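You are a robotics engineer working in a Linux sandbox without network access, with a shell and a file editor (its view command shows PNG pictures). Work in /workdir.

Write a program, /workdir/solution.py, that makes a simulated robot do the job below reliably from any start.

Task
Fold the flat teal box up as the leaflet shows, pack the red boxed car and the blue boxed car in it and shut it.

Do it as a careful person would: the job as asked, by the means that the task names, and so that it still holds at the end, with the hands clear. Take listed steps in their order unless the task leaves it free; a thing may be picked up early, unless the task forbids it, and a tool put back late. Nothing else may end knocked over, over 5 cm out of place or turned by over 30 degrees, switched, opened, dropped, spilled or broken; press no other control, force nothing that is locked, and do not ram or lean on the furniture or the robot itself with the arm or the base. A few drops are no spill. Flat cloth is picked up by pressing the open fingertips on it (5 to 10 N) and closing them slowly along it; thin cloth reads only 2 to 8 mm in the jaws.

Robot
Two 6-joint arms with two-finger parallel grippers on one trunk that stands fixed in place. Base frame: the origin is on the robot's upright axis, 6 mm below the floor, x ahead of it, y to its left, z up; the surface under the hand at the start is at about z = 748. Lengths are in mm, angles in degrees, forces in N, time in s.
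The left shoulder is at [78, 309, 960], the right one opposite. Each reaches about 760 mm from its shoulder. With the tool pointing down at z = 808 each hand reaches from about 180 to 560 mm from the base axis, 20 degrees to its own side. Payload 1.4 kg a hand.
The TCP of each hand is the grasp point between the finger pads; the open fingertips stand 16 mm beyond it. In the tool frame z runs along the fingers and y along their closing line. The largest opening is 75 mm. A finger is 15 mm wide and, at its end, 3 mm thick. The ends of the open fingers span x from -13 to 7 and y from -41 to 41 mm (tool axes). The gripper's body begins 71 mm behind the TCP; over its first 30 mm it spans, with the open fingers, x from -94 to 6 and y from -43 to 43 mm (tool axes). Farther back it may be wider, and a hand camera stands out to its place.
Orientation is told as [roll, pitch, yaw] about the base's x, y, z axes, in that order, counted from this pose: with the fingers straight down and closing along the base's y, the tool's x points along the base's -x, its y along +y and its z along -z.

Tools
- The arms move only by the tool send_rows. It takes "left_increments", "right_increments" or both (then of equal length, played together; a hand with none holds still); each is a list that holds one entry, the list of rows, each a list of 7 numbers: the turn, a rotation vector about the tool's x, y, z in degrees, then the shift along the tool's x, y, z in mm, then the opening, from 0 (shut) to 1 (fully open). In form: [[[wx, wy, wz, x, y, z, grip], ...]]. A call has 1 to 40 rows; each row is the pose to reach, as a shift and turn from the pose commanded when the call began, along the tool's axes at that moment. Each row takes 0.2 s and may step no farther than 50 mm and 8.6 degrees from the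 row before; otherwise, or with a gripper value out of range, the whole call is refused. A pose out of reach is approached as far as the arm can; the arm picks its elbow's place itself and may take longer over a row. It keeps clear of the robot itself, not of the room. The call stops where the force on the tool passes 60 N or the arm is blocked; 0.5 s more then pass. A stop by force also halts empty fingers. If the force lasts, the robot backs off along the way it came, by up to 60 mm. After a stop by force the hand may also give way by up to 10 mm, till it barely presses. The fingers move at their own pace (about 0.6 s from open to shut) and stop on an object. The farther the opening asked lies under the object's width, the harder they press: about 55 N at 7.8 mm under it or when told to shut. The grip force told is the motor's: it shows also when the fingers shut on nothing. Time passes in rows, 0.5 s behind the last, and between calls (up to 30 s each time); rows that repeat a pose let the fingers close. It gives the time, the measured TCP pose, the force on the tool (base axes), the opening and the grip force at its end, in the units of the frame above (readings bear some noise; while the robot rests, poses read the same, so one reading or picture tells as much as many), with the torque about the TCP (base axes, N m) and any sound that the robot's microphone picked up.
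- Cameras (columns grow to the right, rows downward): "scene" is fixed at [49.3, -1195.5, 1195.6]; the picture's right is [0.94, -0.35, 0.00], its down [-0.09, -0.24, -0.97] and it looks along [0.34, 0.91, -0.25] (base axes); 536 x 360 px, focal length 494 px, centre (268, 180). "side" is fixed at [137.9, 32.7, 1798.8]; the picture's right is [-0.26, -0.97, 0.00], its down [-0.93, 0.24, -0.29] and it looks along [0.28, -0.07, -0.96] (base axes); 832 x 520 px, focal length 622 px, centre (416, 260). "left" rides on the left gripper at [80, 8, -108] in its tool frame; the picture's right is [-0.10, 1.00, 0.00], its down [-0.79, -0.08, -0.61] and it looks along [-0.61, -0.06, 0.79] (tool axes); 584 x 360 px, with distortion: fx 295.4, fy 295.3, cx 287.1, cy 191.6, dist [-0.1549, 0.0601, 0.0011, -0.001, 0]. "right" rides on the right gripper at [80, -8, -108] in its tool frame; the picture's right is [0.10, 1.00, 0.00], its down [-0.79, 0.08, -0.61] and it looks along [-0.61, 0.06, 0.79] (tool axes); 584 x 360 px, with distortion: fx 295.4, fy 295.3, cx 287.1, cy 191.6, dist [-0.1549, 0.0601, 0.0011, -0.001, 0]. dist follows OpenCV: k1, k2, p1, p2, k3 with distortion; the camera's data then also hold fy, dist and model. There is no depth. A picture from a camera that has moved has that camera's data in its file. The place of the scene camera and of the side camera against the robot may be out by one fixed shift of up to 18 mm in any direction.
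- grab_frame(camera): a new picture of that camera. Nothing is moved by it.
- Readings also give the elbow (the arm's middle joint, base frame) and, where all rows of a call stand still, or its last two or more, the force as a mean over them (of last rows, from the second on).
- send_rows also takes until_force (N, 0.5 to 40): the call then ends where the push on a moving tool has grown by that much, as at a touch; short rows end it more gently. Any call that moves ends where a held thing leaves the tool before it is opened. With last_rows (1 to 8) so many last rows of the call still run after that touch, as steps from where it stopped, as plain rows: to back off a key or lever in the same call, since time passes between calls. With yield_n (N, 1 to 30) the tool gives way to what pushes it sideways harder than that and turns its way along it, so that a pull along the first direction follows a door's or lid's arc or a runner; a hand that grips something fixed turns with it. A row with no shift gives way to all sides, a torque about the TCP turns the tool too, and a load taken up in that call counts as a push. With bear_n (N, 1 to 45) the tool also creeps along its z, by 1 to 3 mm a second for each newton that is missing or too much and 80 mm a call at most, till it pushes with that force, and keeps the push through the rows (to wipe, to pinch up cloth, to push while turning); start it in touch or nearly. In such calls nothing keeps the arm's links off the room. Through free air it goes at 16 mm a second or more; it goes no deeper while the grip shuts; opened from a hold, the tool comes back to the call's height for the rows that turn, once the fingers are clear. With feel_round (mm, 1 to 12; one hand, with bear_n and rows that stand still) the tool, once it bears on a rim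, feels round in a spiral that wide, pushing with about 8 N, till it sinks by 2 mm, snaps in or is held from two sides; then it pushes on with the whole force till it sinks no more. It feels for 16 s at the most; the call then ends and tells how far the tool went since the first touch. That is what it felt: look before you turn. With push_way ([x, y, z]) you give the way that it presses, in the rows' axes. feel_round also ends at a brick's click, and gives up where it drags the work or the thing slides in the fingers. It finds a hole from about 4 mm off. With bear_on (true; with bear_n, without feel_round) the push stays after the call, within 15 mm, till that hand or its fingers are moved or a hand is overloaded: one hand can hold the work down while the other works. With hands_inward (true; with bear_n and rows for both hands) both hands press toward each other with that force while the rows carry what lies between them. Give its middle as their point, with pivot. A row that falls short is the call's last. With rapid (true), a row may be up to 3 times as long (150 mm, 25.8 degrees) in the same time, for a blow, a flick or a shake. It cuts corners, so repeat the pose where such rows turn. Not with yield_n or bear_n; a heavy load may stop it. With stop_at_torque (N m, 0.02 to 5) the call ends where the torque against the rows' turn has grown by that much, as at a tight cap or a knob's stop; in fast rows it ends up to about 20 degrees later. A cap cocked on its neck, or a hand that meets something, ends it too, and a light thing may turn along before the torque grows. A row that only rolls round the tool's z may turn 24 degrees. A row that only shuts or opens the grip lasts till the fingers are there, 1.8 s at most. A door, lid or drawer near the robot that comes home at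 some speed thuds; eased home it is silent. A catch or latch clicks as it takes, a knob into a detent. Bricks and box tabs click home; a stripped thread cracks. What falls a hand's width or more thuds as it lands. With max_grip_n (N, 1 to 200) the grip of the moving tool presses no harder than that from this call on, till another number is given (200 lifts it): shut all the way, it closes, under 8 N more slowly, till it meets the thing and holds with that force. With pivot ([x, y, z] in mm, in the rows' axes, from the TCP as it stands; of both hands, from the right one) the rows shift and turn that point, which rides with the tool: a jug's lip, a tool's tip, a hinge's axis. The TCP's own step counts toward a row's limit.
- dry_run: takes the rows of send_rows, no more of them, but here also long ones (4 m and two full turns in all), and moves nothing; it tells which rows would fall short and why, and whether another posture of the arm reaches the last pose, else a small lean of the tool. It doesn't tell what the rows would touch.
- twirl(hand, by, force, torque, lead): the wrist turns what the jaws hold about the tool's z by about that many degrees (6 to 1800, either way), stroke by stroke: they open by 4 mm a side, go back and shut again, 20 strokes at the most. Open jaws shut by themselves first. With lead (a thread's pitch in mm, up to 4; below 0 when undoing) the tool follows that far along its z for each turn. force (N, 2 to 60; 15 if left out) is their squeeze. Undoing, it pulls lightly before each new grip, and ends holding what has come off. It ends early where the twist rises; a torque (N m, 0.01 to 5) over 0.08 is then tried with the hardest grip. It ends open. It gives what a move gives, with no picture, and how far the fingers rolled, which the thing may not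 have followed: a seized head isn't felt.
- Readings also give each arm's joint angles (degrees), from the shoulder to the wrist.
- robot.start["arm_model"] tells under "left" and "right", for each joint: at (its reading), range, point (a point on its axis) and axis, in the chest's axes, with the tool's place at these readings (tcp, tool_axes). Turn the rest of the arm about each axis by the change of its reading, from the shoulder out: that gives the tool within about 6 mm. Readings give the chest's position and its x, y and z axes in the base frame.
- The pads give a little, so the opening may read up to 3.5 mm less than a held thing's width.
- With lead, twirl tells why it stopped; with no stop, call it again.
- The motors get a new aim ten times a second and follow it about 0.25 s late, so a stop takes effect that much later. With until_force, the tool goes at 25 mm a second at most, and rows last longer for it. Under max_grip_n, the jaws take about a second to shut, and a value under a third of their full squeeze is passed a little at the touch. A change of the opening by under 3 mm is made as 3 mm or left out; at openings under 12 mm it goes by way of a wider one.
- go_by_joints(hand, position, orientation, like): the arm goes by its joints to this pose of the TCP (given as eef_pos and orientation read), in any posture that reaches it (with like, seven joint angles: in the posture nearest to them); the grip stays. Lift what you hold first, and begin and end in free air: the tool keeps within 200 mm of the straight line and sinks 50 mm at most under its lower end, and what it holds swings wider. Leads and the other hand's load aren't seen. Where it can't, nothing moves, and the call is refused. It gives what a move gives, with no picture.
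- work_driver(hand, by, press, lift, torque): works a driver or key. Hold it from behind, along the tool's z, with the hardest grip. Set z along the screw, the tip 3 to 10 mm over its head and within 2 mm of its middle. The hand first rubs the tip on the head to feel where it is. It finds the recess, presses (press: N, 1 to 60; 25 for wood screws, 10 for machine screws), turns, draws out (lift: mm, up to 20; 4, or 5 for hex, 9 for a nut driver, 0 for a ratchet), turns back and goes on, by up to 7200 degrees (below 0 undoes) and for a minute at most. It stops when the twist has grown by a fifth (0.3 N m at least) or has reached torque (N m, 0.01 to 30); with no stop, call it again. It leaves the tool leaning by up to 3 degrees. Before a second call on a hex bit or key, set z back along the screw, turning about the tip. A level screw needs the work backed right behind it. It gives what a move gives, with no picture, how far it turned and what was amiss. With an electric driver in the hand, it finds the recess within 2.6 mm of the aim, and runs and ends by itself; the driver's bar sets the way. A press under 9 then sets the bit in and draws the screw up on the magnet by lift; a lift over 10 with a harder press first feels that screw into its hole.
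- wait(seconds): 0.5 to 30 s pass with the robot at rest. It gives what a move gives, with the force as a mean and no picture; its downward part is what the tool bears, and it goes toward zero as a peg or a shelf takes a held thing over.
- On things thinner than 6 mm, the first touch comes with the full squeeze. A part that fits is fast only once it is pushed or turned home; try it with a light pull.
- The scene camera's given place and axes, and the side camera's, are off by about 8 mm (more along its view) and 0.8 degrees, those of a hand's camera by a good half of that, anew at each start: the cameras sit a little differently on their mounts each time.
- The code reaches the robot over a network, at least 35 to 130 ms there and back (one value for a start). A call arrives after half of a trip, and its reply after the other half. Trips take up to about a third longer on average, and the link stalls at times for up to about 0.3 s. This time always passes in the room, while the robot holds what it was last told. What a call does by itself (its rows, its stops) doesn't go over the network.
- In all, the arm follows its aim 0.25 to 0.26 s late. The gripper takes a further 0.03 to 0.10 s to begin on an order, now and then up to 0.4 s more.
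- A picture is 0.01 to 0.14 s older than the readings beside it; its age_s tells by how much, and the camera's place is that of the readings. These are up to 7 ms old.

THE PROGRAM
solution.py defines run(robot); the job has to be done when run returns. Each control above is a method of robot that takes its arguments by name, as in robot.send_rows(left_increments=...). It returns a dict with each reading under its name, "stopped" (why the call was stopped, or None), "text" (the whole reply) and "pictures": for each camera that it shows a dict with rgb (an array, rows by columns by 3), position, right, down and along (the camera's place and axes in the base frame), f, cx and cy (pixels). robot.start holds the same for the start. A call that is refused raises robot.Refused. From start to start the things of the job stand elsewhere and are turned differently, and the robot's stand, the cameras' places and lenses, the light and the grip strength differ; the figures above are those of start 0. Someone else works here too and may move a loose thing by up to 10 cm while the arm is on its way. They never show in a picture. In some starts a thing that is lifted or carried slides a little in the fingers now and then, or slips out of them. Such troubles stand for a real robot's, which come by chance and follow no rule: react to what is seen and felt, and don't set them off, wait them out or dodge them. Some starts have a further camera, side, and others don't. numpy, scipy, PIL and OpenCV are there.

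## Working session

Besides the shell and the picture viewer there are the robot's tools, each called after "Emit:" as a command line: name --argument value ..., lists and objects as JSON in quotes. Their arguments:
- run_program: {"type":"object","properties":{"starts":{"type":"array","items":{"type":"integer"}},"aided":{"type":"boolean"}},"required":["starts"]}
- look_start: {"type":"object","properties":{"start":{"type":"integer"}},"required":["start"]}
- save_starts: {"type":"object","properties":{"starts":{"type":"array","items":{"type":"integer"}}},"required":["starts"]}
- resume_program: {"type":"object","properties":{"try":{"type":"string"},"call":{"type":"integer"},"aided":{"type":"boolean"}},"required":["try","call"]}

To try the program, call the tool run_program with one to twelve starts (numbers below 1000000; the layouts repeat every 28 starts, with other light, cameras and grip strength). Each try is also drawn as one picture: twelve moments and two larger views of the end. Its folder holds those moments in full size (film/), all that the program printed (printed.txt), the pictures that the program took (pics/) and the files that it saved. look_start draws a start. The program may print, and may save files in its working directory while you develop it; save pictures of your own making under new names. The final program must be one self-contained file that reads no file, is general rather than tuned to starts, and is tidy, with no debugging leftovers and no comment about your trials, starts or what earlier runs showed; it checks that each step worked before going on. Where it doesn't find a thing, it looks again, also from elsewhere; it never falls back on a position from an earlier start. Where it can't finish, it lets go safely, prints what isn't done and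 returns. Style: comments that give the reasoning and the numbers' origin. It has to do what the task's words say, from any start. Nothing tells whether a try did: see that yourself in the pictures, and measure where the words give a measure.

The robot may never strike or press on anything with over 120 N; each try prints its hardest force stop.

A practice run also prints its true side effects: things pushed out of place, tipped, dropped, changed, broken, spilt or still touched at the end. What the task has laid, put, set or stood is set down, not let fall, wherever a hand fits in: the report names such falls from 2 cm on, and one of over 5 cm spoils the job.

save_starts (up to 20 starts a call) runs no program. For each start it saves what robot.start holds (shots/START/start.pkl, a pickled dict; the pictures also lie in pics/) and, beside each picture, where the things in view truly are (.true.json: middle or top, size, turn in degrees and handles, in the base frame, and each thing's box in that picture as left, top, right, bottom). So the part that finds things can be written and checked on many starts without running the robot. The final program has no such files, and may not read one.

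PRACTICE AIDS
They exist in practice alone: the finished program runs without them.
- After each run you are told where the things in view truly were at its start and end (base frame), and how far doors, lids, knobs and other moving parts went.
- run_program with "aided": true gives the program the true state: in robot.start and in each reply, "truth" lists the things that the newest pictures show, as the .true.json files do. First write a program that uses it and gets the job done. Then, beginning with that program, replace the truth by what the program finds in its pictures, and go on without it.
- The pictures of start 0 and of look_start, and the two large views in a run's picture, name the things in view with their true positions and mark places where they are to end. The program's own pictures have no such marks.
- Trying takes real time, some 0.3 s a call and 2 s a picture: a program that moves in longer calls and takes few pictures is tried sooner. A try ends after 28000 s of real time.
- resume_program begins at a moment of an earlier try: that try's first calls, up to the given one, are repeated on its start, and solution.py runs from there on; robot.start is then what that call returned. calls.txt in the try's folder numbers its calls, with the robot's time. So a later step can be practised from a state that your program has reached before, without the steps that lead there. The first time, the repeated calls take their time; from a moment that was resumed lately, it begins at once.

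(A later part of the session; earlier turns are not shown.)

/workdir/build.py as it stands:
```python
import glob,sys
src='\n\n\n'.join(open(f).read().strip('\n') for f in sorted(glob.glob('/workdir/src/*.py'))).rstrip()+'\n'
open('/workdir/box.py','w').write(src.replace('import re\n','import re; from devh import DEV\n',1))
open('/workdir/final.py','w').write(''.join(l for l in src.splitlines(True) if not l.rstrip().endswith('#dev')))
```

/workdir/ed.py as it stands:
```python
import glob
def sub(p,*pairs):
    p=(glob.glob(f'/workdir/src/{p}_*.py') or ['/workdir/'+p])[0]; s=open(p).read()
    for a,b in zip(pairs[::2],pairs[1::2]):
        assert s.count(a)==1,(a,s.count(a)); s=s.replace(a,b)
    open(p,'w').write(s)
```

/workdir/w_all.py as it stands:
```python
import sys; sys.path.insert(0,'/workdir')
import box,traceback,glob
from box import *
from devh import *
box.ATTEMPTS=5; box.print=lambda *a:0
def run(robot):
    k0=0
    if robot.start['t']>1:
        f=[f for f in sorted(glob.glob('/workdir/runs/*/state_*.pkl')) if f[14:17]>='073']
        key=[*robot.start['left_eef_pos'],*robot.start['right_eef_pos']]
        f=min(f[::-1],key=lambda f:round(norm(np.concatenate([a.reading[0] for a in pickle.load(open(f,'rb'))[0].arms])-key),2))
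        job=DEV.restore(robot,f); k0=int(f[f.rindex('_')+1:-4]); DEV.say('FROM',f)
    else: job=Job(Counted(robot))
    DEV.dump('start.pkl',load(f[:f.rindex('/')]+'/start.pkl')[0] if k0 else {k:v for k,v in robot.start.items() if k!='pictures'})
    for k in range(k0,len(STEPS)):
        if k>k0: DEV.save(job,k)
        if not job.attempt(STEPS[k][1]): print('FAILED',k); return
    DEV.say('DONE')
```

View /workdir/v/b.png

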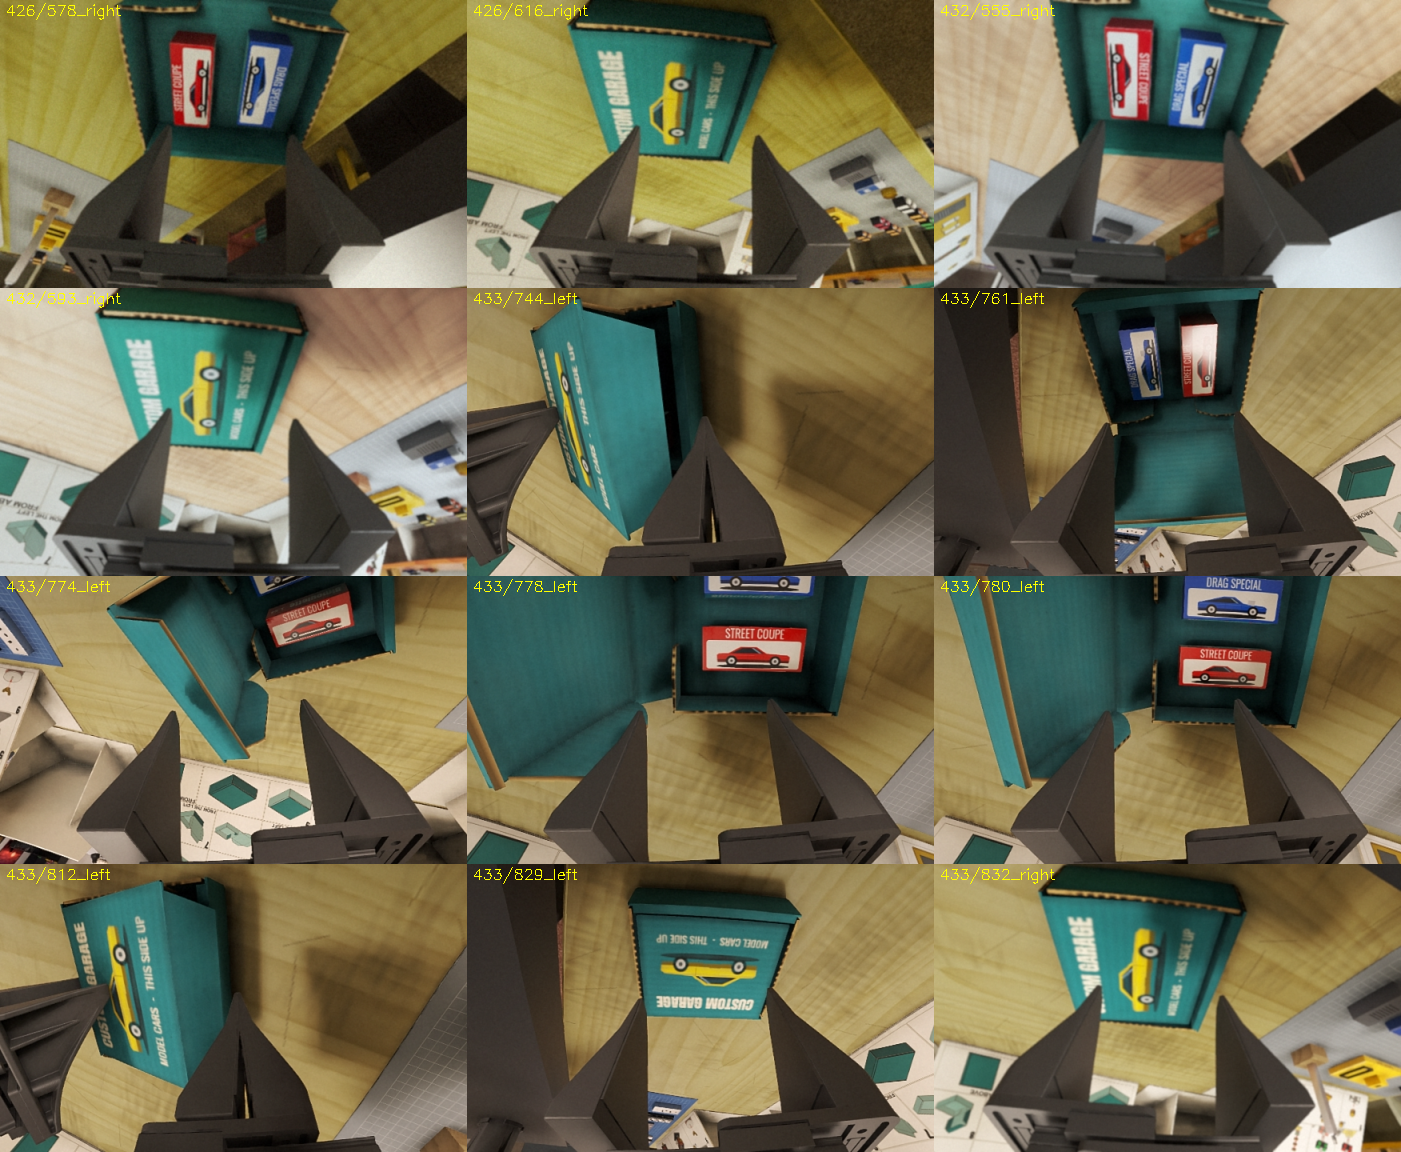

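```bash
cd /workdir && sed -n '1,/def lay_out/p' src/j_*.py; grep -n "loose" src/*.py
```

```text
# ------------------------------------------------------------------ the lid

def on_lid(back, lid, reach):
    return Shape({'back wall': back, 'lid': lid}).spot('lid', reach, 0, -2.2)


def on_flap(lid, flap):
    return Shape({'back wall': 90, 'lid': lid, 'flap': flap}).spot('flap', 19, 0, -2.2)[0]


def lid_tool(u, lean):
    """Jaws along u, the wrist leaning away from the tray.  Far out it also
    leans toward the robot, which keeps it off the leaflets."""
    return turn(V * lean) @ tool(270, np.interp(u, (90, 200), (0, 24)), 270)


LID_TOOL, FLAP_TOOL = lid_tool(0, 33), tool(270, 22, 130)
STOP_TOOL = tool(330, 38, 152)              # against the front wall, leaning clear of the flap's arc
BACK_FACE = 71.5                            # u of a fingertip against the upright back wall
CREASE_MOMENT = 120                         # N mm that bend a long crease


class Job(Folder):
    def push_lid(self, back, lid, reach, lean, share=1.0, gap=0, extra=NOTHING):
        point, normal = on_lid(back, lid, reach)
        return self.right.at(point, lid_tool(point[0], lean), gap, -U if gap else None,
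                             normal * share * CREASE_MOMENT / reach + extra)

    def raise_back_wall(self):
        """Tip the tray, get a finger under the lid and push it up.  The back
        wall sinks again to about 35 degrees, which leaves the tray open."""
        left, right = self.arms
        self.hover(right, vec(262, 0, 75), tool(270, 20, 0), 0)
        left.go(left.at(*tipped(FRONT_HOLD, -70.5, 14)), swing=3, rest=1)
        DEV.note('tipped', left)  #dev
        right.go(right.at((255, 0, 25), lid_tool(255, 36)), right.at((215, 0, 15), lid_tool(215, 42)), step=10, rest=1)
        left.go(left.at(*FRONT_HOLD, force=-Z * 6), swing=3, rest=1)
        DEV.note('down', right)  #dev
        self.worked('back wall', 76)
        right.go(*(self.push_lid(back, 8, reach, lean, 0.8)
                   for back, reach, lean in ((25, 105, 42), (45, 95, 42), (70, 85, 32), (92, 75, 20))), step=10, rest=2)
        DEV.note('up', right)  #dev
        right.go(*(self.push_lid(back, 0, reach, lean, 0)
                   for back, reach, lean in ((80, 85, 28), (60, 105, 38), (36, 125, 38), (34, 155, 22))),
                 right.at((270, -20, 160), tool(270, 15, 0)), step=15)
        DEV.note('rest')  #dev

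    def stand_lid_up(self):
        """Raise the back wall by the lid.  Returns how far from the lid's crease the finger ends."""
        right, back = self.right, min(self.angles['back wall'], 38)
        self.worked('back wall', 90)
        if self.angles['lid'] > 20:
            # A lid that was bent before is pushed low, or its wings would come down on the back ears.
            right.go(*(right.at((u, 0, z), LID_TOOL, 55, -U, -U * push) for u, z, push in
                       ((175, 95, 0), (125, 56, 0), (85, 56, 1), (55, 56, 2.2), (32, 68, 1.5))), step=8, rest=1)
            DEV.note('low', right, -U)  #dev
            return 52
        right.go(self.push_lid(back - 7, 0, 150, 30, 0, 40), self.push_lid(back - 6, 0, 115, 40, 0, 40), step=15)
        right.go(self.push_lid(65, 0, 112, 34, 1, 72), self.push_lid(91, 8, 105, 25, 1, 72), step=8, rest=1)
        DEV.note('up', right, -U)  #dev
        for down in (3, 4.5, 6, 7.5, 9):    # N that slide the finger down the lid
            right.go(self.push_lid(91, 10, 52, 28, 1, 72, -Z * down), step=8, rest=1)
            reach = norm((right.tip(-U) - on_lid(90, 0, 0)[0])[::2])
            DEV.note(f'slid {reach:.0f}', right, -U)  #dev
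            if reach < 57:
                break
        right.go(*(self.push_lid(91, lid, reach, 33, 1, 72, -Z * 1.5 * (lid < 35)) for lid in range(20, 63, 7)), step=8)
        return reach

    def lower_lid(self):
        """Push the lid close to its crease, so that this bends and not the back
        wall's.  The left fingers keep the box from sliding away."""
        left, right = self.arms
        self.hover(left, vec(-100, 0, 80), FLAP_TOOL, 0)
        self.hover(right, vec(280, -30, 170), tool(270, 15, 0), 72)
        left.go(*(left.at((u, 0, z), STOP_TOOL) for u, z in ((-90, 55), (-87, 23), (-76, 23))), step=10)
        reach = self.stand_lid_up()
        self.worked('lid', 68)
        point, normal = on_lid(90, 68, reach)
        extra = normal * (right.shove(point, normal, LID_TOOL, 2.2, 6, 72, -U) - 2.2)
        expect(abs((point - right.tip(-U)) @ normal) < 6, 'the lid does not come down as it should')
        # The other finger goes behind the back wall and takes up the push on the flap.
        gap = (BACK_FACE - point[0]) / cos(33) - 1
        right.go(self.push_lid(90, 68, reach, 33, 1, gap, extra), rest=2)
        DEV.note(f'backed {extra}', right, -U)  #dev
        left.go(left.at((-98, 0, 32), STOP_TOOL), left.at((-104, 0, 80), FLAP_TOOL), step=15, rest=2)
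        return reach, gap, extra

    def tuck_flap(self, reach, gap, extra):
        """Hold the flap past square while both hands lower it behind the front wall."""
        left, right = self.arms
        self.angles.update({'back wall': 90, 'lid': 64})
        self.unsure = {'lid': (45, 80)}
        self.look(left)
        start, first, force = self.angles['back wall'] + self.angles['lid'] - 90, self.angles['flap'], 4
        left.go(left.at(on_flap(start, first - 25), FLAP_TOOL), step=15, rest=1)
        self.worked('lid', 85)
        # The lid's and the flap's angle, and the shares of their pushes.
        for lid, flap, down, share in ((start, first, 1, 0), (start, first + 15, 0.65, 0.8), (start, 108, 0.55, 1),
                                       (max(start, 66), 108, 0.6, 1), (73, 106, 0.9, 1), (79, 103, 1.3, 1),
                                       (85, 103, 1.9, 0.9)):
            guide = min(lid, 79)            # the left finger stops over the front wall
            push = force * share * vec(sin(guide), 0, -cos(guide)) - Z * (70 < lid < 80)
            counter = extra - U * force * share * 0.6
            self.link.move({left: [left.at(on_flap(guide, flap), FLAP_TOOL, force=push)],
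                            right: [self.push_lid(90, lid + 68 - start, reach, 33, down, gap, counter)]},
                           step=4, rest=2)
            DEV.note(f'{lid:.0f} {flap:.0f} {force:.1f} front {right.tip(-U)} rear {right.tip(U)}', left)  #dev
            if flap > 100:                  # the distance between the hands tells the flap's angle
                lag = on_flap(guide, flap)[0] - left.tip()[0] + right.tip(U)[0] - BACK_FACE
                force = np.clip(force + lag / 5, 2, 10)
        self.link.move({left: [left.at(on_flap(79, 103) - U * 8, FLAP_TOOL)],
                        right: [self.push_lid(90, 88, reach, 33, 1.65, gap, extra)]}, step=4, rest=1)
        DEV.note('eased')  #dev
        left.go(left.at((-100, 0, 70), FLAP_TOOL))

    def shut(self):
        right, reach = self.right, 52
        if self.angles['lid'] < 75:
            reach, gap, extra = self.lower_lid()
            self.tuck_flap(reach, gap, extra)
        else:                               # the flap is in, but not all the way
            self.hover(right, vec(70, 0, 130), tool(270, 20, 0), 70)
            right.go(self.push_lid(90, 60, reach, 25, 0, 70), step=10)
        right.go(*(self.push_lid(90, 91, reach, 25, share, 70) for share in (1.8, 2.4)), step=4, rest=2)
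        DEV.note('pressed', right, -U)  #dev
        right.go(self.push_lid(90, 91, reach, 25, 0, 70), self.push_lid(90, 40, reach, 25, 0, 70),
                 right.at((150, 0, 170), tool(270, 20, 0), OPEN), step=8)
        self.park(*self.arms)
        self.check_shut()

    def check_shut(self):
        """After time to spring open, the lid still hides the cars and lies level."""
        self.link.wait(5)
        views = [self.view_from(self.left, (*self.frame.origin[:2], 115, 10, 115, 300))]
        DEV.peek(self, self.left)  #dev
        DEV.say('cars', [round(find_car(views, c, self.frame.origin, 50).score, 2) for c in self.cars])  #dev
        self.park(self.left)
        expect(all(find_car(views, colour, self.frame.origin, 50).score < CAR_SCORE for colour in self.cars),
               'the lid has sprung open')
        self.angles.update({'back wall': 88, 'lid': 93, 'flap': 86})
        self.loose, self.unsure = {}, {}
        view = self.hover(self.right, vec(-25, -35, 105), tool(270, 18, 270))
        self.park(self.right)
        # Seen from the side, a lid that stands proud shows above the far wall.
        above = self.right.frame.to_base(np.linspace((-55, 72, 52.5), (-30, 72, 52.5), 12))
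        DEV.say('proud', view.lookup(view.teal, view.pixels(above)).mean())  #dev
        expect(view.lookup(view.teal, view.pixels(above)).mean() < 0, 'the lid is not all the way down')

    def lay_out(self):
src/g_bench.py:21:        self.loose = {}                                 # creases that can spring back, with their range
src/g_bench.py:101:            if doubt < 2.6 and name in self.loose:
src/g_bench.py:109:        """Look from farther off, with all loose creases in doubt."""
src/g_bench.py:111:            self.unsure = dict(self.loose)
src/g_bench.py:124:        high = np.clip(peak, self.loose.get(name, (0, 0))[1], 108)
src/g_bench.py:125:        self.loose[name] = self.unsure[name] = (-40 if 'ear' in name else 0, high)
src/i_fold.py:172:                self.loose[name] = self.unsure[name] = (-60, 5)
src/i_fold.py:335:            self.loose.pop(name, None)
src/j_lid.py:142:        self.loose, self.unsure = {}, {}
```

```bash
cd /workdir && cp final.py final_124.py && sed -n '/def lay_out/,/def pack_cars/p' src/j_*.py; sed -n '/    def crease/,/    def raise_side/p' src/i_*.py; sed -n '/def wall_holds/,/def grasp/p' src/h_*.py
```

```text
    def lay_out(self):
        for colour in WAITING:
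            self.put_aside(colour)
        # A side wall is the handle by which the box is moved, so one is raised where the blank lies.
        for _ in range(5):
            walls = [name for name in SIDE_WALLS if self.stance(name, (0, 10))]
            if max(map(self.angles.get, SIDE_WALLS)) > 48:
                break
            if walls:
                self.raise_side_wall(max(walls, key=self.angles.get))
            else:
                self.drag(360, np.copysign(40, self.frame.origin[1]))
        self.bring(FOR_SIDES)
        for colour in WAITING:
            self.put_aside(colour)

    def fold_sides(self):
        for name in SIDE_WALLS:
            if self.angles[name] < 55:
                self.bring(FOR_SIDES)
                if not self.stance(name):   # it lies just between the ranges of the two arms
                    self.bring(tuple(FOR_SIDES + 10 * U - 40 * PANELS[name].out))
                self.raise_side_wall(name)
        self.bring(FOR_SIDES)
        self.overbend_left_wall()

    def fold_first_ear(self):
        self.fold_ear(self.right, 'right front ear', 62, helper=self.left)

    def fold_front(self):
        left, right = self.arms
        self.hover(right, vec(40, -100, 90), wall_hold(75)[1])
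        start = self.angles['right wall']
        self.hold_at(right, wall_hold(start), FOR_FRONT)
        right.go(*(right.at(*wall_hold(angle), force=-Z * 8) for angle in sweep(start, 82, 8)), swing=4, rest=2)
        self.angles['right wall'] = 82
        if self.angles['front wall'] < 25:
            self.fold_ear(left, 'left front ear', 60)
        self.roll_inner_wall()
        self.lock_tabs()

    def fold_back_ears(self):
        self.hold_at(self.left, FRONT_HOLD, FOR_BACK)
        self.fold_ear(self.right, 'right back ear', 84)
        self.fold_ear(self.right, 'left back ear', 84)

    def fold_wings(self):
        for name, place, R, along, peak, enough, tilt in (('right wing', FOR_WING, tool(0), 190, 174, 88, 29),
                                                          ('left wing', FOR_BACK, tool(0), 190, 174, 88, 38),
                                                          ('flap', FOR_BACK, tool(270), 0, 122, 54, 38)):
            if self.angles[name] > enough and name not in self.unsure:
                continue
            self.hold_at(self.left, FRONT_HOLD, place)
            expect(any(self.crease(self.right, name, along, R, peak, enough, tilt) for _ in range(STROKES)),
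                   f'the {name} does not stay up')

    def fold_back_wall(self):
        if self.angles['back wall'] < 28:
            self.hold_at(self.left, FRONT_HOLD, FOR_BACK)
            self.raise_back_wall()
            self.carry(self.left, FRONT_HOLD, FOR_LID)
            self.unpinch(self.left, FRONT_HOLD)
        self.hover(self.left, vec(-60, 25, 95), tool(200, 10, 135))
        expect(self.angles['back wall'] > 28, 'the back wall does not stay up')
        self.press_front(self.left, 0, 330)             # as the box's handle, it may have worked its way up

    def pack_cars(self):
    def crease(self, arm, name, along, R, peak, enough, tilt=38):
        """One stroke that folds up a panel beside one that lies on the table.
        Returns True instead if the panel already stands high enough."""
        panel = PANELS[name]
        hinge = panel.out * panel.hinge + abs(panel.axis) * along + Z * CARD
        tried, before = name in self.unsure, self.frame.to_base(hinge)
        self.hover(arm, hinge + Z * 68, R)
        if self.angles[name] > enough:
            return True
        if tried and self.angles[name] < 5:
            self.change_bite(norm(self.frame.to_base(hinge) - before) > 7)
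        self.straddle(arm, name, hinge, R, peak, np.interp(self.angles[name], (25, 45), (tilt, 26)))
        return False

    def change_bite(self, slid):
        """Go on to the next way to bite.  If the box slid, leave out shoves as hard as the last."""
        last, *others = self.bites
        self.bites = [bite for bite in others + [last] if not slid or bite[0] < max(last[0], 0.1)]
        DEV.say('bites', self.bites)  #dev

    def raise_side_wall(self, name):
    def wall_holds(self, place):
        """Holds by which an arm gets the box to a place or part of the way, the best first."""
        walls = [name for name in SIDE_WALLS if self.angles[name] > 48]
        holds = [(arm, wall_hold(self.angles[name], name, along, lean, camera)) for lean, along, name, camera, arm in
                 product((0, 12, -12, 22, -22), (0, 35, -35), walls, (180, 0), self.arms)]
        if self.angles['front wall'] == 90:             # locked; later the lid stands between the side walls
            holds.insert(0, (self.left, FRONT_HOLD))
        for t, (arm, hold) in product((1, 0.75, 0.5, 0.25), holds):
            (point, R), poses = hold, []
            for part in (0, t / 2, t):
                arm.frame = self.between(self.frame, place, part)
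                poses += [arm.at(point, R), arm.at(point - R[:, 2] * 70, R)]
            if arm.can_reach(*poses, elbow=40):
                yield arm, hold, (*arm.frame.origin[:2], arm.frame.yaw)

    def hold_at(self, arm, hold, place):
        """Have the box at a place, held by a wall and pressed to the table."""
        if not self.holder:
            self.pinch(arm, hold)
        if not self.is_at(place):
            self.carry(arm, hold, place)
        self.place = place
        arm.go(arm.at(*hold, force=-Z * 6), rest=1)

    def bring(self, place, slack=1):
        """Move the box to a place by one of its side walls."""
        for _ in range(5):
            if self.is_at(place, slack):
                self.place = place
                return
            self.place = None
            self.park(*self.arms)
            arm, hold, goal = next(self.wall_holds(place), (None,) * 3)
            expect(arm, 'no hand can take hold of a wall')
            DEV.say('bring', arm.name, hold[0], np.round(goal))  #dev
            self.pinch(arm, hold)
            self.carry(arm, hold, goal)
            self.unpinch(arm, hold)
            arm.jaws(OPEN, rest=2)
            self.look(arm)
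            self.park(arm)
        raise Trouble('the box does not get to its place')

    def grasp(self, arm, place, yaw, toward=None, pitch=0):
```

```bash
cd /workdir && python - <<'E'
from ed import sub
sub('j', """        right, reach = self.right, 52
        if self.angles['lid'] < 75:
""", """        right, reach = self.right, 52
        # The ears and wings keep their angles from here on; half hidden by the lid, they would be misjudged.
        self.loose = {name: span for name, span in self.loose.items() if name in ('back wall', 'lid', 'flap')}
        if self.angles['lid'] < 75:
""")
E
python build.py; awk 'length>120' final.py | wc -l; cp w_all.py solution.py
```

```text
0
```

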